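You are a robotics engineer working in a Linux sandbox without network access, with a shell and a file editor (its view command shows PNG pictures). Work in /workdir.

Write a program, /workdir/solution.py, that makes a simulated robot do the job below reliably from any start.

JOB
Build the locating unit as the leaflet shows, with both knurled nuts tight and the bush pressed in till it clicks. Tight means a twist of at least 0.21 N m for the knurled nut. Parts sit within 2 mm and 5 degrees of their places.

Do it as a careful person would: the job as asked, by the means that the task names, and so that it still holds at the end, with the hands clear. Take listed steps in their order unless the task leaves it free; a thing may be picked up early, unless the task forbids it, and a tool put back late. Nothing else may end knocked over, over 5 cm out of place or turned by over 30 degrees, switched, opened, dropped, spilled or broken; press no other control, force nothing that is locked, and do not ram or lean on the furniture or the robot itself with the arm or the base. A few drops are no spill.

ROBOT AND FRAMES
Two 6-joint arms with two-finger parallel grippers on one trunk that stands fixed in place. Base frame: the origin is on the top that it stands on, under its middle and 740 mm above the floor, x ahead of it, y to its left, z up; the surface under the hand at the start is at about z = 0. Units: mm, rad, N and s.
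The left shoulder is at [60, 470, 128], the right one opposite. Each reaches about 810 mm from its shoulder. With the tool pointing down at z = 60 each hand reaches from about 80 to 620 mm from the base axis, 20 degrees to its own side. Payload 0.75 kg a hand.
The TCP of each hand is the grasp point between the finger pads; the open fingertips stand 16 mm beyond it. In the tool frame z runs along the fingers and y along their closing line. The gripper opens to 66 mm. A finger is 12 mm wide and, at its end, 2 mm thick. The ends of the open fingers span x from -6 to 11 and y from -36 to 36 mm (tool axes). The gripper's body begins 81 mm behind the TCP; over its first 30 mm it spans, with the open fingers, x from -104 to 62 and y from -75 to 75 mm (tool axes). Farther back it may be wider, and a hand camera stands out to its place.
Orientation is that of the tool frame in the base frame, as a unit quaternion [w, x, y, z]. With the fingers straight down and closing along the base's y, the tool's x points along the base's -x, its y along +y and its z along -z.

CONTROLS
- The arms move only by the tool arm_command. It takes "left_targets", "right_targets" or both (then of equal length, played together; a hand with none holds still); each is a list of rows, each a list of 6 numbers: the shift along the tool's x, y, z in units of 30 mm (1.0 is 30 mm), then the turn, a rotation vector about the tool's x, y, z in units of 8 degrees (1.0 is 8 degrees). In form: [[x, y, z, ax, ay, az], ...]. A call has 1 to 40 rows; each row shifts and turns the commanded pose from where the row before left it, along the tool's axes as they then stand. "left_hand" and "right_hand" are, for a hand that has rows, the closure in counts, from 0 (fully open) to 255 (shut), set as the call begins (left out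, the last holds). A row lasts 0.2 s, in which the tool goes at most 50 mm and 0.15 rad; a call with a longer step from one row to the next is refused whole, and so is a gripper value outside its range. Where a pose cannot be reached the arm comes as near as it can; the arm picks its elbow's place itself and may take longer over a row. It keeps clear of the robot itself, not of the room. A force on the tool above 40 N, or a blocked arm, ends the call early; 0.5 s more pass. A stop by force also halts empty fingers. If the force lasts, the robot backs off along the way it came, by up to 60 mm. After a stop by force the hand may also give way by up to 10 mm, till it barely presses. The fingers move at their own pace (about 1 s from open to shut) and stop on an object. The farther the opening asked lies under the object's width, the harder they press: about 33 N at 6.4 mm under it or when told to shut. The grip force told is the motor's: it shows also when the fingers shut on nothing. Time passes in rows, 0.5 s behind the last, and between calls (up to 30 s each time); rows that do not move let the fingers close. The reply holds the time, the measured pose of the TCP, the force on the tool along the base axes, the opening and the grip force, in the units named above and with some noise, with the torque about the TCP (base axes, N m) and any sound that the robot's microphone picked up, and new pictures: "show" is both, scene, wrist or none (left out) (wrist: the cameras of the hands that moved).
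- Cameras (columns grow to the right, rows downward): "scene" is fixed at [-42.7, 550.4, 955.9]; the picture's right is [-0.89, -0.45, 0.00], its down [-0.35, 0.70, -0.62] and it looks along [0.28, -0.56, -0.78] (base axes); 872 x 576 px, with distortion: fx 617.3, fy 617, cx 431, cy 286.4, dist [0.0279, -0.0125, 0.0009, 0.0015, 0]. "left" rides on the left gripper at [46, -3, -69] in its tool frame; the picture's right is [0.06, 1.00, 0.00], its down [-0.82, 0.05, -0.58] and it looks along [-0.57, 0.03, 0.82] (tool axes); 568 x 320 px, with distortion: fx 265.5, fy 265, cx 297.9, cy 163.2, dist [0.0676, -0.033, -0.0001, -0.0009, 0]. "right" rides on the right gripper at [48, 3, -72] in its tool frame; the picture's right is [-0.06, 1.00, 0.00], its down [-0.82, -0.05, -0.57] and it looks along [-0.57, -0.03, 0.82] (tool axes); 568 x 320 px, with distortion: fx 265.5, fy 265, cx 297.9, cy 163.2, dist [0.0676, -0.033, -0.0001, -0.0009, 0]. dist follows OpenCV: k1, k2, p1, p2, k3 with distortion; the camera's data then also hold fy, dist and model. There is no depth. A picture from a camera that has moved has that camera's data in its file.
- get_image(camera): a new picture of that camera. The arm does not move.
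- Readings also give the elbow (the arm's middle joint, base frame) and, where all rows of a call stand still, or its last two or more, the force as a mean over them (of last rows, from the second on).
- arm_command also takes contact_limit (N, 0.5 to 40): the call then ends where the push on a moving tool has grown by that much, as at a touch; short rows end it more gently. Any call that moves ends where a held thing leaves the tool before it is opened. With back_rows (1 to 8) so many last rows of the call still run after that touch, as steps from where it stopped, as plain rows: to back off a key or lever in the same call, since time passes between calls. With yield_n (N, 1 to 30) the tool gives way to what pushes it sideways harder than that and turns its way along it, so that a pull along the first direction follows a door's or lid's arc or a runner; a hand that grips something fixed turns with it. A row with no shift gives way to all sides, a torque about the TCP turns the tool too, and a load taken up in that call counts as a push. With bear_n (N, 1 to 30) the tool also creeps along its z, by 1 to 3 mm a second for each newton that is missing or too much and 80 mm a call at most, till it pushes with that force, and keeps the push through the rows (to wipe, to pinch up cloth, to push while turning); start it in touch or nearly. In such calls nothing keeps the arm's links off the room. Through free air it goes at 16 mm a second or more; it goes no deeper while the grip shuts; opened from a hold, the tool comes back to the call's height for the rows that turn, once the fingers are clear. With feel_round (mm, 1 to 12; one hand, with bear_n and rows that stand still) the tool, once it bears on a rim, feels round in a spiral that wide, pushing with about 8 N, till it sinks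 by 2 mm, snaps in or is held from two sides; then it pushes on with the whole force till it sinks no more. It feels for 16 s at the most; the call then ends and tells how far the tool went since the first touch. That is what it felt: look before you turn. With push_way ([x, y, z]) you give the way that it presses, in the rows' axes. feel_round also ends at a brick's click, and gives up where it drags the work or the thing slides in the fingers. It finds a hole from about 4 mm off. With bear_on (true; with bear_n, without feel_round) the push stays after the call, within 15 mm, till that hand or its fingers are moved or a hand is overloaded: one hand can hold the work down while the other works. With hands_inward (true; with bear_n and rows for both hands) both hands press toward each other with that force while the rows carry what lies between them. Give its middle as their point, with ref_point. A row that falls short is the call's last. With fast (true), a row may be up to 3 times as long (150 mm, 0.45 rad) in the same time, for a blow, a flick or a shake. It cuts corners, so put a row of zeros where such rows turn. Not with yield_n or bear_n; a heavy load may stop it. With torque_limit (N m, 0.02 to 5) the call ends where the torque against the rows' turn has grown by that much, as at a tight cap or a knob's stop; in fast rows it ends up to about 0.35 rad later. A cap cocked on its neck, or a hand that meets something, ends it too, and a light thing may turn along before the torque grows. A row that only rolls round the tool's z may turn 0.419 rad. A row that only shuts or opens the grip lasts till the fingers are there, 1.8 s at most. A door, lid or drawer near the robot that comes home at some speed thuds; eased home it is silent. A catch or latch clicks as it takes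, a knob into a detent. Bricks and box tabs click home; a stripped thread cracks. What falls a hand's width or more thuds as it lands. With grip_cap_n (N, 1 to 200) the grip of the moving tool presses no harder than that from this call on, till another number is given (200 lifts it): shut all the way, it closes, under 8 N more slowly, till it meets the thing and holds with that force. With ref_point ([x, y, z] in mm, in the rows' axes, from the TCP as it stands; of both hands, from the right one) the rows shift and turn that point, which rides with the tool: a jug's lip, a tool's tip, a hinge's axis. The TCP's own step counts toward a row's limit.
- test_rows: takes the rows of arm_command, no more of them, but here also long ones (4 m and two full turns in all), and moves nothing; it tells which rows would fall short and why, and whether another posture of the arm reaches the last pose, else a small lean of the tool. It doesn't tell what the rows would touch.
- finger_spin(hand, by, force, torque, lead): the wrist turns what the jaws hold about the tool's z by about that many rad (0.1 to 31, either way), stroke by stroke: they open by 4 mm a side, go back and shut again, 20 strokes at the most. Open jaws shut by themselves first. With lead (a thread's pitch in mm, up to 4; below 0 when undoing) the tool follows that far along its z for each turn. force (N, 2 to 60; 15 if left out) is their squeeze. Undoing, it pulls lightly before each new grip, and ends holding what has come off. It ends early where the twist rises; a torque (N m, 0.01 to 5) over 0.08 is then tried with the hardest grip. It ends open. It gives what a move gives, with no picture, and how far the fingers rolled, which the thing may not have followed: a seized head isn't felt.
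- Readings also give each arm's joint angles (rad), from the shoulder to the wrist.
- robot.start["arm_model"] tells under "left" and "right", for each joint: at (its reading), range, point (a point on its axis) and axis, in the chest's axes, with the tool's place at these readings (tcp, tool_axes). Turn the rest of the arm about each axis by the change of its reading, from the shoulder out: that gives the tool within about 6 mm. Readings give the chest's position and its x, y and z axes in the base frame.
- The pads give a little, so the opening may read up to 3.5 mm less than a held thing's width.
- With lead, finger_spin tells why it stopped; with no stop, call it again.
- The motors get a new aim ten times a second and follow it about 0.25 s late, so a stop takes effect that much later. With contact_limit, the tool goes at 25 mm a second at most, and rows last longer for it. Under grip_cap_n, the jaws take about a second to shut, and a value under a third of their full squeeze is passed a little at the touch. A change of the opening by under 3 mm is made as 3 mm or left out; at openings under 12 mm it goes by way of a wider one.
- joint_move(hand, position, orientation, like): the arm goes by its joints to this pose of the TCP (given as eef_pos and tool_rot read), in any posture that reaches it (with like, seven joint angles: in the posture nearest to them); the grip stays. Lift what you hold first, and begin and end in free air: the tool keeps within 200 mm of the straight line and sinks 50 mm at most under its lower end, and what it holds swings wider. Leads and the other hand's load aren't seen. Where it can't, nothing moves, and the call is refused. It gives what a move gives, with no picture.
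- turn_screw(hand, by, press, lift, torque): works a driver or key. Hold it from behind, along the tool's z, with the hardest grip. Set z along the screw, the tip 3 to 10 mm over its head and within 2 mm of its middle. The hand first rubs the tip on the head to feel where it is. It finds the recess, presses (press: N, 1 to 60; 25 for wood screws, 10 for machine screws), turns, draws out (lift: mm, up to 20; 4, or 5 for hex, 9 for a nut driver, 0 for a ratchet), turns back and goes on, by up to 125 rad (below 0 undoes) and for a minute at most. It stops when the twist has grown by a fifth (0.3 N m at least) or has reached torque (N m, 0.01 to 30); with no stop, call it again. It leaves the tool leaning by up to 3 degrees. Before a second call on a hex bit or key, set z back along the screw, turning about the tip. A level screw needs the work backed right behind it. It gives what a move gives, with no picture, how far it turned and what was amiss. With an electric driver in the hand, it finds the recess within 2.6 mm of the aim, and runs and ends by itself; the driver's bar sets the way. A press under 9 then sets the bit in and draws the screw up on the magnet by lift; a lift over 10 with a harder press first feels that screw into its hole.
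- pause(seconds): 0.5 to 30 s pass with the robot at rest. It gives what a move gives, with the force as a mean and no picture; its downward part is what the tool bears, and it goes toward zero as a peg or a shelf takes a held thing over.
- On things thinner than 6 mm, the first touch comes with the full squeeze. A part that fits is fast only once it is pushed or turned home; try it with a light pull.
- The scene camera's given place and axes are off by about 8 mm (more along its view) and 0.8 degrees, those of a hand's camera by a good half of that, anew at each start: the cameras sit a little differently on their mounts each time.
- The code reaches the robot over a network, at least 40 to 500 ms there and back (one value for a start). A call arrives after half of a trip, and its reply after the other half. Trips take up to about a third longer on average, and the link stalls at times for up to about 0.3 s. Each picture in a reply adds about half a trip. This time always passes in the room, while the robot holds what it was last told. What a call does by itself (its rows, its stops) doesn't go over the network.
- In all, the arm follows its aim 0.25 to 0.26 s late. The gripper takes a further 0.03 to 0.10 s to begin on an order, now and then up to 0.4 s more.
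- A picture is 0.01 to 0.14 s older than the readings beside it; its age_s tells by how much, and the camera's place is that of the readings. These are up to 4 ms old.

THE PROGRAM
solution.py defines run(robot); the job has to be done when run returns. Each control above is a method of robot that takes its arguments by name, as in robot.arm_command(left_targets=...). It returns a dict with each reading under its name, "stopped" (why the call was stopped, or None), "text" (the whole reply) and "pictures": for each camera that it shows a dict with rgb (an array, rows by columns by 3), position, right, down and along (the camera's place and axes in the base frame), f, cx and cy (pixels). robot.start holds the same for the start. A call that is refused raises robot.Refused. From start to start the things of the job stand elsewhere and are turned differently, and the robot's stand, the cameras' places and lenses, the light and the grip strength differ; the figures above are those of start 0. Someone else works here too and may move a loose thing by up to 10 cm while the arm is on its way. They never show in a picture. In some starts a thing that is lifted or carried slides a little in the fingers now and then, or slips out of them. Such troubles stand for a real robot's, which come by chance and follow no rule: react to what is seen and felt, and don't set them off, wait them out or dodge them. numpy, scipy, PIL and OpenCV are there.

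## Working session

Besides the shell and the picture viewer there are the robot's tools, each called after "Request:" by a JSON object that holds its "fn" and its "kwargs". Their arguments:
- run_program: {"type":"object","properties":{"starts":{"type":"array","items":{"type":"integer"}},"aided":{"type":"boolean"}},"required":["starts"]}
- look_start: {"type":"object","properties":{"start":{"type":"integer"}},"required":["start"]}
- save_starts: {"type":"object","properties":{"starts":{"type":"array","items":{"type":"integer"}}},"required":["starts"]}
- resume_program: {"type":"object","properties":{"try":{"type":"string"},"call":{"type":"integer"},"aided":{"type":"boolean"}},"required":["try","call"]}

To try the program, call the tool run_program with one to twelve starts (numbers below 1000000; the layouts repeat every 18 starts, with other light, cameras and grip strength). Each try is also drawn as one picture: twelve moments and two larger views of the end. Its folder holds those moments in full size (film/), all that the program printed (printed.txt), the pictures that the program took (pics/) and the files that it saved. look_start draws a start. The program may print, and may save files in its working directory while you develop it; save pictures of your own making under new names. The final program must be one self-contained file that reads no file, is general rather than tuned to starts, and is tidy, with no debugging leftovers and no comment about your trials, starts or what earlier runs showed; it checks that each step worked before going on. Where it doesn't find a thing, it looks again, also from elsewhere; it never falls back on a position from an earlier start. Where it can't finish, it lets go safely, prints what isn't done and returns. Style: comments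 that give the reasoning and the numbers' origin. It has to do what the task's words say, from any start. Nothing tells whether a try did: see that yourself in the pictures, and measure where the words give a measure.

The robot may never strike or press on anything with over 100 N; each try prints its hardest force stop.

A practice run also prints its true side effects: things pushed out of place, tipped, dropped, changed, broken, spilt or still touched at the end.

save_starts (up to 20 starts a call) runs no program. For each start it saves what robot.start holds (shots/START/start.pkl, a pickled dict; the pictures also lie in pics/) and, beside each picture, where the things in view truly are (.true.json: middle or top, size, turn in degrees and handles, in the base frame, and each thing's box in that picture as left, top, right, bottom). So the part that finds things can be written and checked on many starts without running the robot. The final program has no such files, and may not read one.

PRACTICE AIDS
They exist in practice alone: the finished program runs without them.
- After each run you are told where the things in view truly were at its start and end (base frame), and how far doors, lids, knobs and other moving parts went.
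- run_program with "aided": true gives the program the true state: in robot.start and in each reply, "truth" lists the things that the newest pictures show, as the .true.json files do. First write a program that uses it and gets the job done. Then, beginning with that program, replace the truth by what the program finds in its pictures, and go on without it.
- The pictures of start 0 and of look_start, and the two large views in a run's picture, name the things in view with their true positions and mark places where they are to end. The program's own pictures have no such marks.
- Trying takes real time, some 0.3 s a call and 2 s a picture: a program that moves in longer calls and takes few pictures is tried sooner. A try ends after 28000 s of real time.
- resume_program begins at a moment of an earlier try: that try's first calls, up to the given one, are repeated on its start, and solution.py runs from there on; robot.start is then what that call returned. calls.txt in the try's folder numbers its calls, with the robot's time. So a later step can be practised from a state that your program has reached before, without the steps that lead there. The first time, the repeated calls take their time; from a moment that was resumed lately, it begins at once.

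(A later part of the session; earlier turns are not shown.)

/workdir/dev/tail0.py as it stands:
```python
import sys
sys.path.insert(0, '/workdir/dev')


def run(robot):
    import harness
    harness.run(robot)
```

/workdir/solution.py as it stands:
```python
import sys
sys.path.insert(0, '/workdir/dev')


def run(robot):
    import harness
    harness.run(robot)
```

```bash
cd /workdir && ls && ls src dev tmp | head -150 && wc -l src/*.py && cat build.sh
```

```text
build.sh
data
dev
pics
runs
shots
solution.py
src
start0
tmp
dev:
S.py
__pycache__
cfg.py
cfg_drops.py
cfg_zoo.py
clean.py
dbg.py
dims.py
ds.py
ed.py
est.py
ex.py
fit.py
harness.py
jq.py
kin.py
lg.py
mkdata.py
mock.py
moves.py
ov.py
ovs.py
quick.py
sheet.py
tail0.py

src:
a_geometry.py
b_shapes.py
c_vision.py
d_world.py
e_arm.py
f_plan.py
g_job.py

tmp:
a.png
a1.png
a2.png
all.txt
b.png
b1.py
bc.py
bc_018.pkl
bc_021.pkl
bc_a.pkl
bc_b.pkl
c.png
cal1.pkl
cal1.py
cal2.py
cal3.pkl
cal3.py
cal4.py
cams.pkl
cock.py
col.py
crops.py
d.png
d1.py
d2.py
dstat.py
e1.py
e2.py
e3.py
e4.py
e5.py
ev1.py
ev1_0.pkl
ev1_1.pkl
ev1r.py
ev2.py
ev2_0.pkl
ev2_1.pkl
ev2r.py
ev2s.py
f1.py
f2.py
flip.py
flip2.py
flip3.py
fr.py
h1.py
held.py
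hue.py
hue2.py
j53.py
jq2.py
jq3.py
jq4.py
jq_48.pkl
jq_49.pkl
jq_50.pkl
jq_51.pkl
jq_52.pkl
jq_53.pkl
jq_54.pkl
jq_55.pkl
jq_56.pkl
jq_57.pkl
lb.py
lb2.py
lb3.py
lm.py
ly.py
ly2.py
m0
m0.png
m0.txt
m1.png
m1.txt
m2.png
m2.txt
mk1.txt
mk2.txt
n1.py
n2.py
nc.py
nh2.py
nohand.py
nut.py
o0
o1
o1.txt
o2
o2.txt
ostat.py
pinfit.py
pins.pkl
pinv.py
post.py
probe.py
probe2.py
probe3.py
r1.py
r2.py
rec13.pkl
rec16.pkl
rec4.pkl
rec6.pkl
ring.py
rp
rp.py
rp2.py
s0.png
s1.png
s1.py
s10.png
s11.png
   113 src/a_geometry.py
   229 src/b_shapes.py
   223 src/c_vision.py
   356 src/d_world.py
   304 src/e_arm.py
   183 src/f_plan.py
   684 src/g_job.py
  2092 total
#!/bin/bash
# build.sh: joins src/*.py into dev/S.py and (without the "# dbg" lines) solution.py; "build.sh dev" puts the dev harness into solution.py instead
cd /workdir; cat src/[a-z]_*.py > dev/S.py
grep -v '# dbg$' dev/S.py > dev/clean.py
if [ -n "$1" ]; then cp dev/tail0.py solution.py; else cp dev/clean.py solution.py; fi
python -c "import ast;ast.parse(open('dev/S.py').read());ast.parse(open('dev/clean.py').read())"
```

```bash
cd /workdir && cat src/b_shapes.py && cat dev/quick.py dev/ds.py
```

```text
# ---------------------------------------------------------------------------------------------- models of the things

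def line(start, end, spacing=3.5):
    """Edge samples, each a point and a tangent."""
    start, end = np.array(start, float), np.array(end, float)
    count = max(2, round(np.linalg.norm(end - start) / spacing))
    along = (np.arange(count)[:, None] + 0.5) / count
    return np.c_[start + along * (end - start), np.tile(unit(end - start), (count, 1))]


def outline(corners, spacing=3.5):
    return np.vstack([line(a, b, spacing) for a, b in zip(corners, corners[1:] + corners[:1])])


def rectangle(half_x, half_y, z, x=0, spacing=3.5):
    return outline([(x + i * half_x, j * half_y, z) for i, j in ((-1, -1), (1, -1), (1, 1), (-1, 1))], spacing)


def circle(radius, z, x=0, y=0, count=16):
    angles = np.linspace(0, 2 * np.pi, max(count, round(3 * radius)), endpoint=False)
    c, s = np.cos(angles), np.sin(angles)
    return np.c_[x + radius * c, y + radius * s, z + 0 * c, -s, c, 0 * c]


def block(half_x, half_y, height, x=0):
    """A solid: its middle's pose, its half sizes, and whether it is round about its z."""
    return pose((x, 0, height / 2)), (half_x, half_y, height / 2), False


def cylinder(radius, bottom, top, x=0, y=0):
    return pose((x, y, (bottom + top) / 2)), (radius, radius, (top - bottom) / 2), True


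class Solids:
    """Blocks and cylinders, for lines of sight and for distances."""

    def __init__(self, solids):
        self.inverses = np.array([inverse(middle) for middle, _, _ in solids]).reshape(-1, 4, 4)
        self.halves = np.array([half for _, half, _ in solids], float).reshape(-1, 1, 3)
        self.round = np.array([is_round for _, _, is_round in solids], bool).reshape(-1, 1)

    def _local(self, points):
        return points @ self.inverses[:, :3, :3].transpose(0, 2, 1) + self.inverses[:, None, :3, 3]

    def hide(self, points, eye, margin=-0.5):
        """Which points are hidden from the eye. With the solids shrunk a little, their own edges are not."""
        half = self.halves + margin
        start = self._local(points)
        way = self._local(eye[None]) - start + 1e-9
        one, other = (-half - start) / way, (half - start) / way
        enter, leave = np.minimum(one, other).max(2), np.maximum(one, other).min(2)
        square = (way[..., :2] ** 2).sum(2)
        nearest = -(start[..., :2] * way[..., :2]).sum(2) / square
        chord = np.sqrt(np.maximum(nearest ** 2 - ((start[..., :2] ** 2).sum(2) - half[..., 0] ** 2) / square, 0))
        enter = np.where(self.round, np.maximum(enter, nearest - chord), enter)
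        leave = np.where(self.round, np.minimum(leave, nearest + chord), leave)
        return (np.minimum(leave, 1) > np.maximum(enter, 0)).any(0)

    def distance(self, points):
        """From each point to the nearest solid; below zero inside."""
        local = self._local(points)
        out = np.abs(local) - self.halves
        radial = np.hypot(local[..., 0], local[..., 1]) - self.halves[..., 0]
        out[..., 0] = np.where(self.round, radial, out[..., 0])
        out[..., 1] = np.where(self.round, -1e3, out[..., 1])
        return (np.linalg.norm(np.maximum(out, 0), axis=2) + np.minimum(out.max(2), 0)).min(0, initial=1e3)


class Shape:
    """A thing's solids, edges and colour, with the origin in the middle of its underside.

    turned holds (x, y, profile of radii and heights) of its round portions, whose outline depends on the view;
    skin holds points that show its colour, beside points that don't; period is the turn after which it looks
    alike (0 if it is round); contrast scales how strong an edge has to be; deck is the height of its flat top.
    """

    own = np.eye(4)    # the part's own frame, which differs once it has toppled
    by_hue, slack = False, 0.0    # whether its edges are sought in the picture's hue, and how many mm they may be off

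    def __init__(self, solids=(), edges=(), turned=(), skin=(), beside=(), colour=None, period=0.0, contrast=1.0, deck=0.0):
        self.solids, self.colour, self.period, self.contrast, self.deck = list(solids), colour, period, contrast, deck
        self.fixed_edges = np.vstack([np.zeros((0, 6)), *edges])
        self.skin, self.beside = (np.vstack([np.zeros((0, 6)), *samples])[:, :3] for samples in (skin, beside))
        flanks = [np.zeros((0, 5))]
        for x, y, profile in turned:
            for (r0, z0), (r1, z1) in zip(profile, profile[1:]):
                if z1 > z0:
                    self.solids.append(cylinder(min(r0, r1), z0, z1, x, y))
                    flanks += [[x, y, r, z, (r1 - r0) / (z1 - z0)] for r, _, z, *_ in line((r0, 0, z0), (r1, 0, z1), 2.2)]
        self.flanks = np.vstack(flanks)
        self.body = Solids(self.solids)
        self.radius = np.linalg.norm(self.fixed_edges[:, :2], axis=1).max(initial=0)

    def edges(self, eye):
        """The edge samples that the thing itself doesn't hide from an eye given in its own frame.

        A last column is 1 for a true edge and 0 for the outline of a round flank.
        """
        x, y, radius, z, slope = self.flanks.T
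        grazing = (radius + slope * (eye[2] - z)) / (np.hypot(eye[0] - x, eye[1] - y) + 1e-9)
        samples = [np.c_[self.fixed_edges, np.ones(len(self.fixed_edges))]]
        for side in (-1, 1):
            angle = np.arctan2(eye[1] - y, eye[0] - x) + side * np.arccos(np.clip(grazing, -1, 1))
            c, s = np.cos(angle), np.sin(angle)
            samples.append(np.c_[x + radius * c, y + radius * s, z, slope * c, slope * s, 1 + 0 * c, 0 * c][abs(grazing) < 0.9])
        samples = np.vstack(samples)
        return samples[~self.body.hide(samples[:, :3], eye)]


class Toppled(Shape):
    """A part that has fallen over by so many degrees about its y, or its x. It may be given the shape that its hue shows."""

    def __init__(self, upright, angle, in_hue=None, about_x=False):
        rims, swap = upright.fixed_edges[:, :3], rot_z(np.pi / 2 * about_x)
        own = pose(rotation=rot_y(angle * DEG) @ swap) @ pose((0, 0, -rims[:, 2].max() / 2))
        self.upright, self.own = in_hue or upright, raised(own, -apply(own, rims)[:, 2].min())
        self.by_hue, self.slack = (True, 1.0) if in_hue else (False, 0.0)
        super().__init__([(self.own @ middle, half, is_round) for middle, half, is_round in upright.solids],
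                         [self._carry(self.upright.fixed_edges)], skin=[self._carry(np.tile(self.upright.skin, 2))],
                         colour=upright.colour, contrast=self.upright.contrast,
                         period=upright.period if angle == 180 else 2 * np.pi)

    def _carry(self, samples):
        return np.c_[apply(self.own, samples[:, :3]), samples[:, 3:6] @ self.own[:3, :3].T, samples[:, 6:]]

    def edges(self, eye):
        return self._carry(self.upright.edges(apply(inverse(self.own), eye)))


def holes(z):
    return [circle(radius, z, side * x) for side in (-1, 1) for x, radius in ((STUD_Y, 5.7), (DOWEL_Y, 6.3))]


def plate(thickness, colour, marks=(), bosses=(), skin=None):
    """The plates are 124 x 40 mm, with holes for the studs and the dowels."""
    corners = [line((x, y, 0), (x, y, thickness)) for x in (-61.9, 61.9) for y in (-19.9, 19.9)]
    edges = [rectangle(62, 20, thickness), rectangle(61.5, 19.5, 0), *corners, *holes(thickness), *marks]
    skin = skin or [line((-60, y, thickness), (60, y, thickness), 10) for y in (-14, 14)]
    return Shape([block(62, 20, thickness), *bosses], edges, skin=skin, colour=colour, period=np.pi, deck=thickness)


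def round_part(profile, rims, skin, colour, contrast=1.0):
    return Shape(edges=[circle(*rim, count=26) for rim in rims], turned=[(0, 0, profile)],
                 skin=[circle(*ring) for ring in skin], colour=colour, contrast=contrast)


def dowel(*marks):
    """It mirrors what is around it, so its outline is faint."""
    return round_part([(5.9, 0), (5.9, 65)], [(5.9, 1), (4.9, 65), *marks], [(6, 35), (6, 55)], 'steel', 0.6)


def leaflet():
    """A sheet of 421 x 303 mm leaning back by 30 degrees on a prop; the origin is under the sheet's middle."""
    sheet, prop = pose((-76, 0, 2), rot_y(30 * DEG)), pose((117, 0, 0), rot_y(-9 * DEG))
    face = [tuple(corner) for corner in apply(sheet, [(0, -210.5, 0), (0, 210.5, 0), (0, 210.5, 303), (0, -210.5, 303)])]
    slabs = [(sheet @ pose((10, 0, 151)), (10, 210, 151), False), (prop @ pose((-10, 0, 132)), (10, 210, 132), False)]
    under = block(75, 210, 60, 35)    # nothing is sought beneath the sheet
    return Shape([*slabs, under], [outline(face, 9)], colour='white', period=2 * np.pi, contrast=1.5,
                 skin=[line(*apply(sheet, [(-1, -200, up), (-1, 200, up)]), 40) for up in (30, 120, 210, 285)],
                 beside=[line((-95, -200, 0), (-95, 200, 0), 20)])


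# All sizes were measured by fitting these models to close pictures from many sides.
BASE_TOP, BOARD_TOP, RAIL_TOP, STUD_TOP = 24.0, 22.0, 20.0, 90.0
DOWEL_Y, STUD_Y = 26.0, 48.0
WHITE_RING = [circle(11.5, 14), circle(14.85, 14.5), circle(18, 14.5)]    # with the bore, on top of the retainer
SHAPES = {
    'base': Shape([block(54.5, 89.5, BASE_TOP)],
                  [rectangle(54.3, 89.2, BASE_TOP), rectangle(54.6, 89.5, 0, spacing=7), rectangle(6.9, 45, BASE_TOP, -42.1)]
                  + [circle(6.5, BASE_TOP, 0, y) for y in (-DOWEL_Y, DOWEL_Y)]
                  + [circle(3.9, STUD_TOP, 0, y) for y in (-STUD_Y, STUD_Y)]
                  + [circle(5, 28.3, x, y) for x in (-41, 41) for y in (-76, 76)],
                  turned=[(0, y, [(4.8, BASE_TOP), (4.8, STUD_TOP)]) for y in (-STUD_Y, STUD_Y)],
                  skin=[rectangle(27, 82, BASE_TOP, spacing=15), line((48, -60, BASE_TOP), (48, 60, BASE_TOP), 15)],
                  colour='steel', period=2 * np.pi, deck=BASE_TOP),
    'board': Shape([block(130, 75, BOARD_TOP)], [rectangle(129.6, 74.6, BOARD_TOP, spacing=6), rectangle(129.6, 74.4, 0, spacing=12)],
                   skin=[rectangle(122, 67, BOARD_TOP, spacing=25), line((-100, 0, BOARD_TOP), (100, 0, BOARD_TOP), 25)],
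                   beside=[rectangle(145, 90, 0, spacing=25)], colour='white', period=np.pi, deck=BOARD_TOP),
    'leaflet': leaflet(),
    'rails': Shape([block(5, 38, RAIL_TOP, x) for x in (-33, 33)]),
    'wall': Shape([block(100, 1000, 1000, 550)]),    # in the frame of the base, which is screwed to the top
    'riser': plate(30, 'yellow'),
    'blue shim': plate(5, 'blue'),
    'green shim': plate(4, 'green'),
    'red shim': plate(3, 'red'),
    'retainer': plate(14, 'black', WHITE_RING, [cylinder(17.5, 10, 14)]),
    'dowel': dowel(),
    'washer': round_part([(12.8, 0), (12.8, 4)], [(12.8, 0.5), (12.7, 3.9), (5.7, 4)], [(9.5, 4)], 'steel'),
    'nut': round_part([(10, 0), (10, 6), (15.05, 6), (15.05, 20)], [(5.4, 0), (9.8, 0), (14.9, 6), (14.75, 20), (5.4, 20)],
                      [(8, 0), (12.5, 6), (15.1, 13), (10, 20)], 'black'),
    'bush': round_part([(11.3, 0), (11.3, 13.5), (13.8, 13.5), (13.8, 17)], [(8.5, 0), (11.3, 1.2), (13.7, 17), (8.5, 17)],
                       [(11, 17), (11.3, 6)], 'brass or gleam'),
    'ring': round_part([(16.9, 0), (16.9, 12)], [(16.85, 0), (16.85, 11.7), (8.4, 11.7)], [(12.7, 12)], 'orange'),
    'pin': round_part([(7.7, 0), (7.7, 27), (11.45, 27), (11.45, 56), (9, 66), (4, 74)], [(7.7, 0), (11.45, 27), (4, 74)],
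                      [(11.45, 45), (10.2, 61), (6.5, 70)], 'polished'),
}
# Where parts are kept, by what lies under them: the dowels stand in holes of the board, whose dark rim shows
# better than they do, the washers lie on its posts, and the shims on two rails.
KEPT = {('dowel', 'board'): (dowel((7.6, 17)), 5.0), ('washer', 'board'): (SHAPES['washer'], 34.0),
        **{(kind, None): (SHAPES[kind], RAIL_TOP) for kind in SHAPES if 'shim' in kind}}
# How a part that has slipped out may lie: on its side or upside down. The bush's flange keeps its axis aslant.
TOPPLED = {kind: [Toppled(SHAPES[kind], angle) for angle in angles]
           for kind, angles in (('dowel', [90]), ('pin', [90]), ('ring', [90]), ('nut', [90, 180]), ('bush', [76, 180]))}
# A plate may stand on its end, the riser lie on its side, and the retainer upside down, black where its ring would be.
FALLEN_RISER = plate(30, 'yellow', holes(0), skin=[rectangle(62, 20, z, spacing=15) for z in (6, 24)])
FALLEN_RETAINER = plate(14, 'black', [*WHITE_RING, *holes(0), circle(11.5, 0)], skin=[circle(16.4, 0)])
TOPPLED['riser'] = [Toppled(FALLEN_RISER, 90), Toppled(FALLEN_RISER, 90, about_x=True)]
TOPPLED['retainer'] = [Toppled(FALLEN_RETAINER, angle) for angle in (90, 180)]
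# On its side a nut shows mostly its knurl, which takes on the tint of the wood, and the bush gleams only in a stripe.
TOPPLED['nut'][0].colour, TOPPLED['bush'][0].colour = 'dark', 'brass'
# A dowel that lies on the wood mirrors it along its sides, so the steel's hue shows in a strip only 8 to 11 mm wide.
ON_WOOD = {TOPPLED['dowel'][0]: Toppled(SHAPES['dowel'], 90, round_part(
    [(4.7, 1), (4.7, 64)], [(4.7, 1), (4.7, 64)], [(5.9, 15), (5.9, 50)], 'steel'))}
# The robot's own stand: the camera mast at the origin, and each arm's foot plate and turret.
STAND = [cylinder(50, 0, 50), cylinder(35, 50, 400, -10)] + [
    cylinder(radius, 0, top, *SHOULDER[hand][:2]) for hand in HANDS for radius, top in ((105, 15), (70, 130))]


def finger_outline(width, side):
    """A finger as its hand's camera sees it (tool frame): down its back, round its tip and up its inner edge."""
    corners = np.array([(14.79, 14.87, -15), (9.01, 2.17, 14), (7.5, 0, 15.35), (0, 0, 15.1), (-1.38, 0, 14), (-21.18, 5.53, -40)])
    return (corners + (0, width / 2, 0)) * (1, side, 1)


def fingers(width):
    outlines = [finger_outline(width, side) for side in (-1, 1)]
    return Shape(edges=[line(corners[i], corners[i + 1], 1.5) for corners in outlines for i in (0, 2, 4)], contrast=4)


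"""views of a harness run from a checkpoint on, without replaying: for n,job,arm,view,truth in views(run,start,a,b)"""
import glob; import harness as H, S, numpy as np
class R:
    Refused=type('Refused',(Exception,),{})
    def test_rows(s,**k): return dict(text='ok')
_L={}
def views(run,st,a,b,drop=None):
    d=f'/workdir/runs/{run}_start{st}'; ck=max(n for n in (int(p.split('/')[-1][:-4]) for p in glob.glob(d+'/ck/*.pkl')) if n<=a)
    job=H.restore(f'{d}/ck/{ck}.pkl',R())
    if drop:
        for t in job.world.loose([drop]): job.world.drop(t)
    for n,name,kw,r in H.load(d):
        if n<=ck or n>b or name=='test_rows' or not isinstance(r,dict): continue
        h='left' if 'left_targets' in kw or kw.get('hand')=='left' else 'right'; arm=job.arms[h=='right']; r=H.unpack(r); arm.note(r)
        if kw.get('show')=='wrist' and n>=a:
            v=arm._view(r); job.orient(v); yield n,job,arm,v,r.get('truth')
"""dataset of views: for e in entries(run,start): W,arm,view=open_entry(e)"""
import sys,pickle,types,glob; sys.path.insert(0,'/workdir/dev')
import S, numpy as np, cv2
from dbg import *
cv2.setNumThreads(1)
def sets(pat='*'): return sorted(glob.glob(f'/workdir/data/{pat}.pkl'),key=lambda p:[int(x) for x in p.split('/')[-1][:-4].split('_')])
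def entries(path): return pickle.load(open(path,'rb'))
def name(path): return path.split('/')[-1][:-4]
def open_entry(e):
    s=pickle.loads(e['before']); W=s['world']
    for t in W.things: t.shape=S.SHAPES.get(t.kind,S.Shape()) if t.shape is None else S.KEPT['dowel','board'][0] if t.shape=='kept' else (lambda sh:S.ON_WOOD.get(sh,sh) if t.pose[2,3]<10 else sh)(S.TOPPLED[t.kind][t.shape])
    for k,v in S.World().__dict__.items(): W.__dict__.setdefault(k,v)
    for t in W.things:
        for k,v in S.Thing().__dict__.items(): t.__dict__.setdefault(k,v)
    arm=types.SimpleNamespace(**s['arms'][e['hand']])
    view=W.view(dict(e['pic'],rgb=cv2.imdecode(e['pic']['rgb'],1)),arm.camera); view=view.without_fingers(S.inverse(arm.camera.local),arm.width)
    return W,arm,view
def true_of(e,kind):
    return [t for t in e['truth'] or [] if t['name']==NAMES.get(kind,kind)]
def true_pose(t): return S.pose((*t['centre'][:2],t['foot_top_z'][0]),S.rot_z(t['yaw']*S.DEG))
```

```bash
cd /workdir && cat src/c_vision.py src/d_world.py
```

```text
# ---------------------------------------------------------------------------------------------- pictures

# Ranges of log(red / green), log(blue / green) and log(green), each less that of the wooden top in the same
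# camera, which takes out the light and the colour cast. They were read off the things in many pictures.
COLOURS = {
    'wood': ((-0.05, 0.07), (-0.1, 0.06), (-0.6, 0.4)),
    'white': ((-0.26, -0.12), (0.17, 0.36), (-0.25, 1.0)),
    'steel': ((-0.3, -0.12), (0.19, 0.45), (-0.5, 1.0)),
    'polished': ((-0.3, 0.02), (0.0, 0.45), (-0.8, 0.8)),
    'black': ((-0.32, -0.08), (0.17, 0.5), (-2.5, -0.15)),
    'dark': ((-0.32, 0.05), (-0.08, 0.5), (-2.5, -0.6)),
    'yellow': ((-0.26, 0.1), (-2.0, -0.32), (-0.8, 0.8)),
    'brass': ((-0.1, 0.28), (-1.0, -0.2), (-1.8, 0.6)),
    'orange': ((0.2, 0.8), (-1.0, 0.05), (-1.0, 0.5)),
    'red': ((0.38, 1.5), (0.17, 0.5), (-1.3, 0.3)),
    'green': ((-1.8, -0.65), (-0.4, 0.25), (-0.6, 0.6)),
    'blue': ((-1.5, -0.48), (0.65, 1.4), (-1.2, 0.4)),
}
COLOURS['brass or gleam'] = COLOURS['brass'], ((-0.25, -0.03), (-0.4, 0.3), (0.2, 0.9))    # a flat face may mirror a lamp
MIRRORS = ('steel', 'polished')    # these take on the colour of what is next to them


def sample(image, pixels, how=cv2.INTER_LINEAR):
    pixels = pixels.astype(np.float32)
    return cv2.remap(image, pixels[..., 0], pixels[..., 1], how)


class View:
    """A picture freed of its distortion. Poses are given in the camera's frame."""

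    def __init__(self, picture, camera):
        self.camera = camera
        self.focal, self.centre = np.array([picture['f'], picture['fy']]), np.array([picture['cx'], picture['cy']])
        matrix = np.array([[self.focal[0], 0, self.centre[0]], [0, self.focal[1], self.centre[1]], [0, 0, 1]])
        height, width = picture['rgb'].shape[:2]
        u, v = cv2.initUndistortRectifyMap(matrix, np.array(picture['dist'], float), None, matrix, (width, height), cv2.CV_32F)
        straight = cv2.remap(picture['rgb'].astype(np.float32), u, v, cv2.INTER_CUBIC, borderMode=cv2.BORDER_REPLICATE)
        self.image = np.maximum(cv2.GaussianBlur(straight, (0, 0), 0.7), 0)
        self.valid = ((u > 2) & (u < width - 3) & (v > 2) & (v < height - 3)).astype(np.uint8)
        self.valid[[0, -1]] = self.valid[:, [0, -1]] = 0
        self.frame = self.valid.copy()
        # Slopes are taken as a share of the brightness around, so that an edge in the shade counts as well.
        self.brightness = cv2.GaussianBlur(self.image.mean(2), (0, 0), 4) + 40
        self.slopes = [cv2.Sobel(self.image, -1, i, 1 - i, scale=1 / 8) for i in (1, 0)]
        self.wood = np.zeros(3)
        self.likeness = {}

    def project(self, points):
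        return points[..., :2] / np.maximum(points[..., 2:], 1) * self.focal + self.centre

    def shows(self, points):
        pixels = np.clip(self.project(points).round(), 0, np.array(self.valid.shape[::-1]) - 1).astype(int)
        return (self.valid[pixels[..., 1], pixels[..., 0]] > 0) & (points[..., 2] > 20)

    def normals(self, points, tangents):
        along = unit(self.project(points + 0.1 * tangents) - self.project(points))
        return np.c_[-along[:, 1], along[:, 0]]

    def variant(self, **changes):
        """A copy with some fields changed, less what was worked out from them."""
        view = copy.copy(self)
        view.__dict__ = {name: value for name, value in vars(self).items() if name not in ('ridges', 'by_hue')}
        view.__dict__.update(changes, likeness={})
        return view

    def without_fingers(self, tool, width, outline_only=False):
        """A held part lies between the fingers, so they can't hide it; for it only their outline is left out."""
        valid = self.frame.copy()
        for side in (-1, 1):
            corners = self.project(apply(tool, finger_outline(width, side)))
            # Behind its tapered end a finger widens and fills the picture's lower corner.
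            back = corners[0] + 0.15 * (corners[0] - corners[1])
            beyond = [corners[-1] + 3 * (corners[-1] - corners[-2]), (back[0] + side * 900, 2000), back + (side * 900, -150), back]
            polygon = [np.vstack([corners, beyond]).round().astype(np.int32)]
            if not outline_only:
                cv2.fillPoly(valid, polygon, 0)
            cv2.polylines(valid, polygon, True, 0, 5 if outline_only else 7)
        return self.variant(valid=valid)

    @cached_property
    def by_hue(self):
        """The view with the edges of its hue alone. Steel stands out from the wood in it, and its highlights don't."""
        hue = cv2.GaussianBlur(self.tints[..., 0] - self.tints[..., 1], (0, 0), 0.7)
        slopes = [cv2.Sobel(hue, -1, i, 1 - i, scale=1 / 8) * self.brightness for i in (1, 0)]
        return self.variant(slopes=[np.dstack([slope, 0 * slope]) for slope in slopes])

    @cached_property
    def tints(self):
        red, green, blue = np.log(self.image + 10).transpose(2, 0, 1)
        return np.dstack([red - green, blue - green, green])

    def like(self, colour):
        """How well each pixel fits a colour, from 0 to 1."""
        if colour not in self.likeness:
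            ranges = np.reshape(COLOURS[colour], (-1, 3, 2)).swapaxes(1, 2) + self.wood
            outside = [np.maximum(np.maximum(low - self.tints, self.tints - high), 0) / (0.06, 0.08, 0.15) for low, high in ranges]
            self.likeness[colour] = (np.exp(-0.5 * np.square(outside).sum(3).min(0)) * self.valid).astype(np.float32)
        return self.likeness[colour]

    @staticmethod
    def strength(contrast):
        """Grain and noise stay under about 1.5 % of the brightness a pixel; 5 % is a clear edge."""
        return np.clip((contrast - 0.015) / 0.035, 0, 1)

    @cached_property
    def ridges(self):
        """Thin edges as vectors at twice their angle, so that clutter of all directions sums to nothing."""
        across, down = self.slopes
        double = np.dstack([(across ** 2 - down ** 2).sum(2), 2 * (across * down).sum(2)])
        size = np.sqrt(np.linalg.norm(double, axis=2))
        angle = 0.5 * np.arctan2(double[..., 1], double[..., 0])
        grid, step = np.dstack(np.indices(size.shape)[::-1]), np.dstack([np.cos(angle), np.sin(angle)])
        crest = (size >= sample(size, grid + step)) & (size > sample(size, grid - step))
        return (unit(double) * (self.strength(size / self.brightness) * crest * self.valid)[..., None]).astype(np.float32)

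    def crossings(self, pixels, normals, reach, contrast):
        """The edges met along each normal: their offsets in pixels and their strengths."""
        offsets = np.arange(-reach, reach + 0.1, 0.5)
        path = pixels[:, None] + offsets[:, None] * normals[:, None]
        across, down = (sample(slope, path, cv2.INTER_CUBIC) for slope in self.slopes)
        nx, ny = normals.T[:, :, None, None]
        size, skew = np.linalg.norm(across * nx + down * ny, axis=2), np.linalg.norm(across * ny - down * nx, axis=2)
        before, here, after = size[:, :-2], size[:, 1:-1], size[:, 2:]
        crest = (here > before) & (here >= after) & (here > 1.6 * skew[:, 1:-1])
        crest &= sample(self.valid, path[:, 1:-1], cv2.INTER_NEAREST) > 0
        peak = np.clip(0.25 * (before - after) / np.minimum(before - 2 * here + after, -1e-6), -0.5, 0.5)
        return offsets[1:-1] + peak, crest * self.strength(here / contrast / np.maximum(sample(self.brightness, path[:, 1:-1]), 40))


class Match:
    """A shape fitted to the edges in a view.

    It starts from one pose and is held near the expected one by that pose's covariance. The outcome: pose,
    information (what the picture alone tells about it), seen (the share of its edges in sight), quality (the
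    share of those that were found), rims (the same without the flanks, which fit as well when the thing slides
    along them) and colour (how well its skin has the right one).
    """

    def __init__(self, view, shape, start, expected, covariance, others, reach):
        view = view.by_hue if shape.by_hue else view
        self.view, self.shape, self.pose = view, shape, start
        self.seen = self.quality = self.rims = self.colour = self.strain = 0.0
        firmness = np.linalg.inv(covariance)
        # Each sample is drawn to the edges near it; "near" narrows from the reach down to under a pixel, or the slack.
        slack = max(1.0, shape.slack * view.focal[0] / max(start[2, 3], 50))
        for widths in np.geomspace(max(reach / 2, slack), 0.7 * slack, 12).reshape(4, 3):
            samples = shape.edges(inverse(self.pose)[:3, 3])
            in_sight = self._in_sight(samples[:, :3], others)
            self.seen, samples = in_sight.sum() / max(len(samples), 1), samples[in_sight]
            if len(samples) < 10:
                self.seen = 0.0
                return
            points, rotation = apply(self.pose, samples[:, :3]), self.pose[:3, :3]
            pixels, normals = view.project(points), view.normals(points, samples[:, 3:6] @ rotation.T)
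            pull = normals * view.focal / points[:, 2:]
            pull = np.c_[pull, -(pull * points[:, :2]).sum(1) / points[:, 2]] @ rotation
            jacobian = np.c_[pull, np.cross(samples[:, :3], pull)]
            offsets, strengths = view.crossings(pixels, normals, np.ceil(2 * widths[0]) + 1, shape.contrast)
            # Neighbouring samples err alike, so all together count as 40 at most, of half a pixel each.
            trust = min(1, 40 / len(samples), len(np.unique(pixels // 3, axis=0)) / len(samples)) / (0.5 * slack) ** 2
            step, strain = np.zeros(6), between(expected, self.pose)
            for width in np.repeat(widths, 2):
                near = strengths * np.exp(-0.5 * ((offsets - (jacobian @ step)[:, None]) / width) ** 2)
                total = near.sum(1) + 1e-9
                weighted = jacobian.T * (trust * total / (total + 0.25))
                self.information, pull = weighted @ jacobian, weighted @ ((near * offsets).sum(1) / total)
                step = np.linalg.solve(self.information + firmness, pull - firmness @ strain)
            self.pose, self.pull = moved(self.pose, step), pull - self.information @ step
        found = (strengths * (abs(offsets - (jacobian @ step)[:, None]) < slack)).max(1)
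        self.quality, self.rims = found.mean(), found @ samples[:, 6] / max(samples[:, 6].sum(), 1)
        self.strain = np.sqrt((strain + step) @ firmness @ (strain + step))
        self.colour = self._likeness(shape.skin, others, 1) * (1 - self._likeness(shape.beside, others, 0))

    def _likeness(self, points, others, unseen):
        points = points[~self.shape.body.hide(points, inverse(self.pose)[:3, 3])]
        points = apply(self.pose, points[self._in_sight(points, others)])
        return sample(self.view.like(self.shape.colour), self.view.project(points)[None]).mean() if len(points) else unseen

    @property
    def merit(self):
        return (self.quality + self.rims) / 2 * (0.5 + 0.5 * self.colour) * min(1, 0.5 + self.seen) - 0.01 * self.strain

    @property
    def convincing(self):
        return self.seen > 0.15 and self.quality > 0.5 and self.strain < 6 and (self.colour > 0.4 or self.shape.colour in MIRRORS)

    @property
    def sure(self):
        return self.seen > 0.4 and self.quality > 0.7

    def _in_sight(self, points, others):
        points = apply(self.pose, points)
        return self.view.shows(points) & ~others.hide(points, np.zeros(3))


def best_shifts(view, shape, starts, plane, radius):
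    """Slides each start pose over a disc in a plane (two unit vectors); gives (score, pose), the best first."""
    view = view.by_hue if shape.by_hue else view
    pixel = max(starts[0][2, 3], 50) / view.focal[0]
    blur = float(np.clip(radius / pixel / 8, 1.5, 5).round(0))
    key = ('ridges', blur)
    if key not in view.likeness:
        view.likeness[key] = cv2.GaussianBlur(view.ridges, (0, 0), blur) * np.float32(2.5 * blur)
    steps = np.arange(-radius, radius + 1e-6, radius / np.ceil(radius / (1.4 * blur * pixel)))
    shifts = np.array([(a, b) for a in steps for b in steps if np.hypot(a, b) <= radius + 1e-6]) @ plane
    found = []
    for start in starts:
        eye = inverse(start)[:3, 3]
        samples = shape.edges(eye)
        samples = samples[::len(samples) // 130 + 1]
        points = apply(start, samples[:, :3])
        nx, ny = view.normals(points, samples[:, 3:6] @ start[:3, :3].T).T
        ridges = sample(view.likeness[key], view.project(points + shifts[:, None]))
        scores = np.minimum(ridges[..., 0] * (nx * nx - ny * ny) + ridges[..., 1] * 2 * nx * ny, 1).mean(1)
        skin = apply(start, shape.skin[~shape.body.hide(shape.skin, eye)])
        if len(skin):
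            scores *= 0.2 + sample(view.like(shape.colour), view.project(skin + shifts[:, None])).mean(1)
        if len(shape.beside):
            scores *= 1 - sample(view.like(shape.colour), view.project(apply(start, shape.beside) + shifts[:, None])).mean(1)
        found.append((scores.max(), pose(shifts[scores.argmax()]) @ start))
    return sorted(found, key=lambda entry: -entry[0])


# ---------------------------------------------------------------------------------------------- the estimate

class Thing:
    """Something with an uncertain pose relative to its parent (None for the robot's base frame)."""

    def __init__(self, kind=None):
        self.kind, self.shape = kind, SHAPES.get(kind, Shape())
        self.parent, self.local, self.slots = None, np.eye(4), None
        self.credit = 1    # how often it was seen, less how often it was plainly not there

    @property
    def pose(self):
        return self.local if self.parent is None else self.parent.pose @ self.local

    def twists(self):
        """How an error in each of its six values moves it, as twists in the base frame."""
        return adjoint(self.pose)

    def correct(self, step):
        self.local = moved(self.local, step)


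class Joints(Thing):
    """An arm's end. Its six values are the joints' offsets from their readings, which stay nearly constant."""

    def __init__(self, hand):
        super().__init__()
        self.hand, self.reading, self.offsets = hand, np.zeros(6), np.zeros(6)

    @property
    def pose(self):
        return forward(self.hand, self.reading + self.offsets)

    def twists(self):
        axes, points, _ = links(self.hand, self.reading + self.offsets)
        return np.c_[np.cross(points, axes), axes].T

    def correct(self, step):
        self.offsets = self.offsets + step


def spread(across, up, tilt, turn):
    """Standard deviations of a pose: sideways and along its z in mm, tilt and turn in degrees."""
    return np.array([across, across, up, tilt * DEG, tilt * DEG, turn * DEG])


class World:
    """One Kalman filter over the arms, the cameras and all things that have been found."""

    # What no number of edges makes up for: a model's small errors and the lens's.
    FIT_FLOOR = np.diag(spread(0.12, 0.2, 0.12, 0.08) ** 2)

    def __init__(self):
< truncated lines 277-351 >
        others = self.solids(view.camera.pose, without=[thing])
        pixel = max(expected[2, 3], 50) / view.focal[0]
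        deviations = np.sqrt(np.diag(covariance))
        radius = min(3 * deviations[:2].max(), 120)
        swing = 2.5 * deviations[5] if shape.period else 0
        starts = [expected]
        if radius + swing * shape.radius > 6 * pixel and expected[2, 3] > 50:
            # Turn and height are stepped so that the outline shifts by some five pixels from one to the next.
            span = shape.radius / pixel / 5
            turns = np.linspace(-swing, swing, 2 * min(round(swing * span), 5) + 1) if swing * span > 0.5 else [0]
            rise = 2.5 * deviations[2]
            count = min(round(rise / np.linalg.norm(expected[:3, 3]) * span), 6)
            tried = [expected @ pose((0, 0, up), rot_z(turn)) for turn in turns
                     for up in (np.linspace(-rise, rise, 2 * count + 1) if count else [0])]
            starts += [start for _, start in best_shifts(view, shape, tried, expected[:3, :2].T, radius)[:6]]
        blur = radius + 3 * (deviations[2] + deviations[3:5].max() * shape.radius)
        matches = [Match(view, shape, start, expected, covariance, others, np.clip(blur / pixel, 3, 8)) for start in starts]
        # From some sides a dowel on the wood shows better without the hue; but then only a clean fit counts.
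        if shape.by_hue and (plain := self.match(view, thing, TOPPLED['dowel'][0])).sure and plain.rims > 0.75:
            matches.append(plain)
        return max(matches, key=lambda match: match.merit)

    def track(self, view, thing, shape=None, quality=0.5):
        """Updates a thing from a view and gives the match, or None. Where it was sought widely, a poor fit may be chance."""
        match, wide = self.match(view, thing, shape), np.diag(self.relative(view.camera, thing)[2]).max() > 10 ** 2
        if match.convincing and match.quality > quality and (match.sure or not wide):
            self.absorb(thing, match)
            return match
        return None

    def turned_over(self, view, part):
        """Notes if a part is upside down after all. From afar, or along its axis, it passes for an upright one."""
        flipped = TOPPLED.get(part.kind, [None])[-1]
        if part.shape is not SHAPES[part.kind] or not flipped or flipped.own[2, 2] > -0.5:
            return False
        match = self.match(view, part, flipped)
        if match.convincing and match.merit > self.match(view, part).merit + 0.02:
            part.shape = flipped
        return part.shape is flipped

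    @staticmethod
    def in_sight(view, thing):
        return view.shows(apply(inverse(view.camera.pose) @ thing.pose, thing.shape.fixed_edges[:, :3])).mean() > 0.4

    def track_held(self, view, part, pinch):
        """Updates a part that is pinched at a point along its y. It may have slid on the pads or swung between them."""
        steady = self.match(view, part)
        if steady.seen > 0.15 and steady.rims < 0.7:
            # A slender part has the leverage to be swung far.
            fits = [(self._slid(view, part, pinch, swing), swing) for swing in ((0, 40, -40, 80, -80) if part.kind in SLENDER else (0,))]
            slid, swing = max(fits, key=lambda fit: fit[0].merit - 0.1 * (fit[1] != 0))
            # One camera tells little about depth and tilt, so a slide counts only if it shifts the outline clearly.
            rims = part.shape.fixed_edges[:, :3]
            shift = np.linalg.norm(view.project(apply(slid.pose, rims)) - view.project(apply(steady.pose, rims)), axis=1).mean()
            if slid.seen > 0.15 and slid.quality > (0.7 if swing else 0.5) and slid.rims > max(steady.rims + 0.3, 0.7) and shift > 3:
                print(f'    SLID {swing} {between(inverse(view.camera.pose) @ part.pose @ pinch, slid.pose @ pinch).round(2)} rims {steady.rims:.2f} -> {slid.rims:.2f} q {slid.quality:.2f} seen {slid.seen:.2f}')  # dbg
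                part.local = swung(part.local, pinch, swing)
                self.fade(part, 1, SLIDE, pinch)
                return self.absorb(part, slid)
        if steady.seen > 0.15 and steady.quality > 0.5:
            self.absorb(part, steady)
        else:  # dbg
            print(f'    held part unseen q {steady.quality:.2f} c {steady.colour:.2f} seen {steady.seen:.2f}')  # dbg

    def _slid(self, view, part, pinch, swing):
        """The best fit of a held part that has slid by some mm and swung by about so many degrees."""
        expected, _, covariance = self.relative(view.camera, part)
        expected, covariance = swung(expected, pinch, swing), covariance + adjoint(pinch) * SLIDE ** 2 @ adjoint(pinch).T
        starts = [swung(expected, pinch, more) for more in range(-20, 21, 4)]
        starts = starts[3:8] + [start for _, start in best_shifts(view, part.shape, starts, expected[:3, [0, 2]].T, 8)[:4]]
        others = self.solids(view.camera.pose, without=[part])
        return max((Match(view, part.shape, start, expected, covariance, others, 8) for start in starts), key=lambda match: match.merit)

    def review(self, view):
        """Checks the loose parts in a view, and drops what was a false find or has been taken away."""
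        for part in self.loose(PARTS):
            if np.linalg.norm(part.pose[:3, 3] - view.camera.pose[:3, 3]) < sight(part.kind):
                match = self.match(view, part)
                if match.seen > 0.3 and match.convincing and match.quality > 0.58:
                    self.absorb(part, match)
                    part.credit = min(part.credit + 1, 3)
                elif match.seen > 0.5:
                    part.credit -= 1
                    print(f'    missed {part.kind} {part.pose[:3, 3].round()} q {match.quality:.2f} seen {match.seen:.2f} credit {part.credit}')  # dbg
                    if not part.credit:
                        self.drop(part)

    def note_bare_top(self, view):
        """Marks where the wood shows: there is clutter on the top that has no model."""
        points = apply(inverse(view.camera.pose), GRID)
        self.bare |= view.shows(points) & (points[..., 2] < 500) & (sample(view.like('wood'), view.project(points)) > 0.5)

    def shown(self, view, farthest):
        """The cells of the top on which a part would show whole, and near enough."""
        points = apply(inverse(view.camera.pose), CELLS + (0, 0, BASE_TOP + 1))
        in_sight = cv2.erode((view.shows(points) & (np.linalg.norm(points, axis=2) < farthest)).astype(np.uint8), np.ones((5, 5)))
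        return (in_sight > 0) & ~self.solids(view.camera.pose).hide(points.reshape(-1, 3), np.zeros(3)).reshape(in_sight.shape)

    def postures(self, kind, places, astray):
        """For each place, how a thing can rest there, as (shape, height): as it is kept, or in any way if it is astray."""
        floors = [(0.0, None)] * len(places)
        for thing in self.things:
            if thing.shape.deck and kind in PARTS:
                under = thing.shape.body.distance(apply(inverse(thing.pose), np.c_[places, 0 * places[:, 0] + thing.pose[2, 3] + 1.5])) < 0
                top = round(thing.pose[2, 3] + thing.shape.deck)
                floors = [(top, thing.kind) if covers and top > floor[0] else floor for covers, floor in zip(under, floors)]
        every = [([KEPT[kind, below]] if (kind, below) in KEPT else [])
                 + [(shape if below else ON_WOOD.get(shape, shape), height) for shape in [SHAPES[kind]] + TOPPLED.get(kind, [])]
                 for height, below in floors]
        home = 'board' if kind in ON_BOARD else None
        return every if astray else [postures[:below == home] for postures, (_, below) in zip(every, floors)]

    def search(self, view, kind, astray):
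        """Looks for one more thing of a kind. Gives the best find, as enter takes it, or None."""
        view = self._without_known_edges(view) if astray else view
        into, others = inverse(view.camera.pose), self.solids(view.camera.pose)
        rounds = Solids([(into @ thing.pose @ solid[0], *solid[1:]) for thing in self.things for solid in thing.shape.solids if solid[2]])
        places = LEAFLET_SEEDS if kind == 'leaflet' else self._seeds(view, kind)
        proposals = {}
        for place, postures in zip(places, self.postures(kind, places, astray)):
            for rank, (shape, height) in enumerate(postures):
                # Turning in steps that shift its far end by 8 mm keeps an outline within the blur of the coarse search.
                turns = np.arange(0, shape.period, 8 / shape.radius) if shape.period else [0]
                if kind == 'leaflet':
                    turns = np.arange(-0.5, 0.5, 0.05)
                starts = [into @ pose((*place, height), rot_z(turn)) for turn in turns]
                for score, start in best_shifts(view, shape, starts, into[:3, :2].T, 0.4 * shape.radius + 15 if is_large(kind) else 22)[:2]:
                    proposals.setdefault(shape, []).append((score, start, height, rank))
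        finds = []
        for shape, entries in proposals.items():
            entries.sort(key=lambda entry: -entry[0])
            free = (entry for entry in entries if self._stands_free(shape, entry[1], others, rounds))
            for _, start, height, rank in itertools.islice(free, 12):
                # A plate that was dropped may lie aslant on something.
                for doubt, deviations in enumerate([RESTING, ASLANT] if astray and shape.deck else [RESTING]):
                    covariance = self._covariance_at(view.camera, view.camera.pose @ start) + np.diag(deviations ** 2)
                    match = Match(view, shape, start, start, covariance, others, 6 + 2 * doubt)
                    if (self._is_find(kind, match) and self._stands_free(shape, match.pose, others, rounds)
                            and (shape, height) in self.postures(kind, (view.camera.pose @ match.pose)[None, :2, 3], astray)[0]):
                        finds.append((match.merit - 0.04 * min(rank, 2) - 0.12 * doubt, match, height, deviations))
        return max(finds, key=lambda find: find[0])[1:] if finds else None

    def _without_known_edges(self, view):
        """With all postures to choose from, some shape would be found along the edges of what is known."""
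        valid = view.valid.copy()
        for thing in self.things:
            where = inverse(view.camera.pose) @ thing.pose
            edges = thing.shape.edges(inverse(where)[:3, 3])
            ends = apply(where, edges[:, None, :3] + np.array([[-3], [3]]) * edges[:, None, 3:6])
            cv2.polylines(valid, view.project(ends[view.shows(ends).all(1)]).round().astype(np.int32), False, 0, 2)
        return view.variant(valid=valid)

    @staticmethod
    def _is_find(kind, match):
        """The leaflet is too big for one picture, but a corner with two clean edges tells enough."""
        seen, quality = {'leaflet': (0.18, 0.85), 'board': (0.4, 0.8), 'base': (0.4, 0.72)}.get(kind, (0.4, 0.65))
        # Any two lines side by side pass for a dowel's flanks, though seldom in the hue.
        rims = 0.62 if kind == 'dowel' and not match.shape.by_hue else 0.5
        return match.convincing and match.colour > 0.4 and match.seen > seen and match.quality > quality and match.rims > rims

    @staticmethod
    def _stands_free(shape, where, others, rounds):
        """It may not lie within something known, nor line up with a known round thing, whose edges could pass for its own."""
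        edges = apply(where, shape.edges(inverse(where)[:3, 3])[::3, :3])
        return (len(edges) > 0 and others.distance(apply(where, shape.skin)).min() > -2
                and rounds.hide(3 * edges, np.zeros(3), margin=1.5).mean() < 0.4)

    def _seeds(self, view, kind):
        """Small things are sought all over the top; for the large ones only the best patches of their colour are tried."""
        shape, spacing = SHAPES[kind], 5 if is_large(kind) else 30
        places, middle = GRID[::spacing // 5, ::spacing // 5], shape.skin.mean(0)
        points = apply(inverse(view.camera.pose), places + (0, 0, middle[2] + 8))
        in_sight = view.shows(points) & (np.linalg.norm(points, axis=2) < sight(kind))
        if not is_large(kind):
            return places[cv2.dilate(in_sight.astype(np.uint8), np.ones((3, 3))) * (points[..., 2] > 40) > 0][:, :2]
        like, size = sample(view.like(shape.colour), view.project(points)) * in_sight, shape.radius / 3 / spacing
        patch = cv2.GaussianBlur(like, (0, 0), size) - 0.7 * cv2.GaussianBlur(like, (0, 0), 2.5 * size)
        peaks = (patch == cv2.dilate(patch, np.ones((int(2 * size) | 1,) * 2))) & (patch > 0.08)
        return places[peaks][np.argsort(-patch[peaks])[:8], :2] - (middle[0], 0)

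    def _covariance_at(self, camera, where):
        """How uncertain a known pose is as a camera sees it."""
        probe = Thing()
        probe.local, probe.slots = where, slice(0, 6)
        _, jacobian, _ = self.relative(camera, probe)
        jacobian[:, probe.slots] -= np.eye(6)
        return jacobian @ self.covariance @ jacobian.T

    def enter(self, kind, match, height, deviations):
        """Enters a thing that was found, with the rails under a shim and the wall behind the base."""
        thing, where = Thing(kind), match.view.camera.pose @ match.pose
        level = pose((*where[:2, 3], height), rot_z(heading(where[:3, 0])))
        thing.shape = match.shape
        self.put(thing, level if deviations is RESTING else where, deviations * (3, 3, 1, 1, 1, 2))
        self.absorb(thing, match)
        if 'shim' in kind and height == RAIL_TOP and deviations is RESTING:
            self.put(Thing('rails'), raised(thing.pose, -RAIL_TOP), np.zeros(6))
        if kind == 'base':
            self.put(Thing('wall'), np.eye(4), np.zeros(6), thing)
        return thing


def swung(where, pinch, degrees):
    return where @ pinch @ pose(rotation=rot_y(degrees * DEG)) @ inverse(pinch)


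def is_large(kind):
    return SHAPES[kind].radius > 50


def sight(kind):
    """Up to what distance a thing shows well enough: the smallest then span some ten pixels."""
    return 900 if kind in LANDMARKS else 330 if kind in ON_BOARD else 450


LANDMARKS = ('base', 'leaflet', 'board')
ON_BOARD = ('nut', 'bush', 'washer', 'dowel')
PARTS = ('riser', 'green shim', 'blue shim', 'red shim', 'retainer', 'ring', *ON_BOARD, 'pin')
# The top in steps of 5 mm, and in cells of 20 mm.
GRID = np.stack(np.meshgrid(np.arange(-90, 760, 5.0), np.arange(-640, 641, 5.0), 0.0, indexing='ij'), -1)[:, :, 0]
CELLS = GRID[::4, ::4]
LEAFLET_SEEDS = np.array([(x, y) for x in range(400, 800, 120) for y in range(-420, 421, 120)], float)
# How far a part may get out of place in the fingers; the pads allow no more than a slide and a swing.
SLIDE = np.array([3, 0.5, 3, 0.7 * DEG, 7 * DEG, 0.7 * DEG])
# A thing that rests somewhere is level and at a known height; its place and turn are free.
RESTING, ASLANT = spread(10, 0.3, 0.2, 10), spread(10, 8, 7, 10)
```

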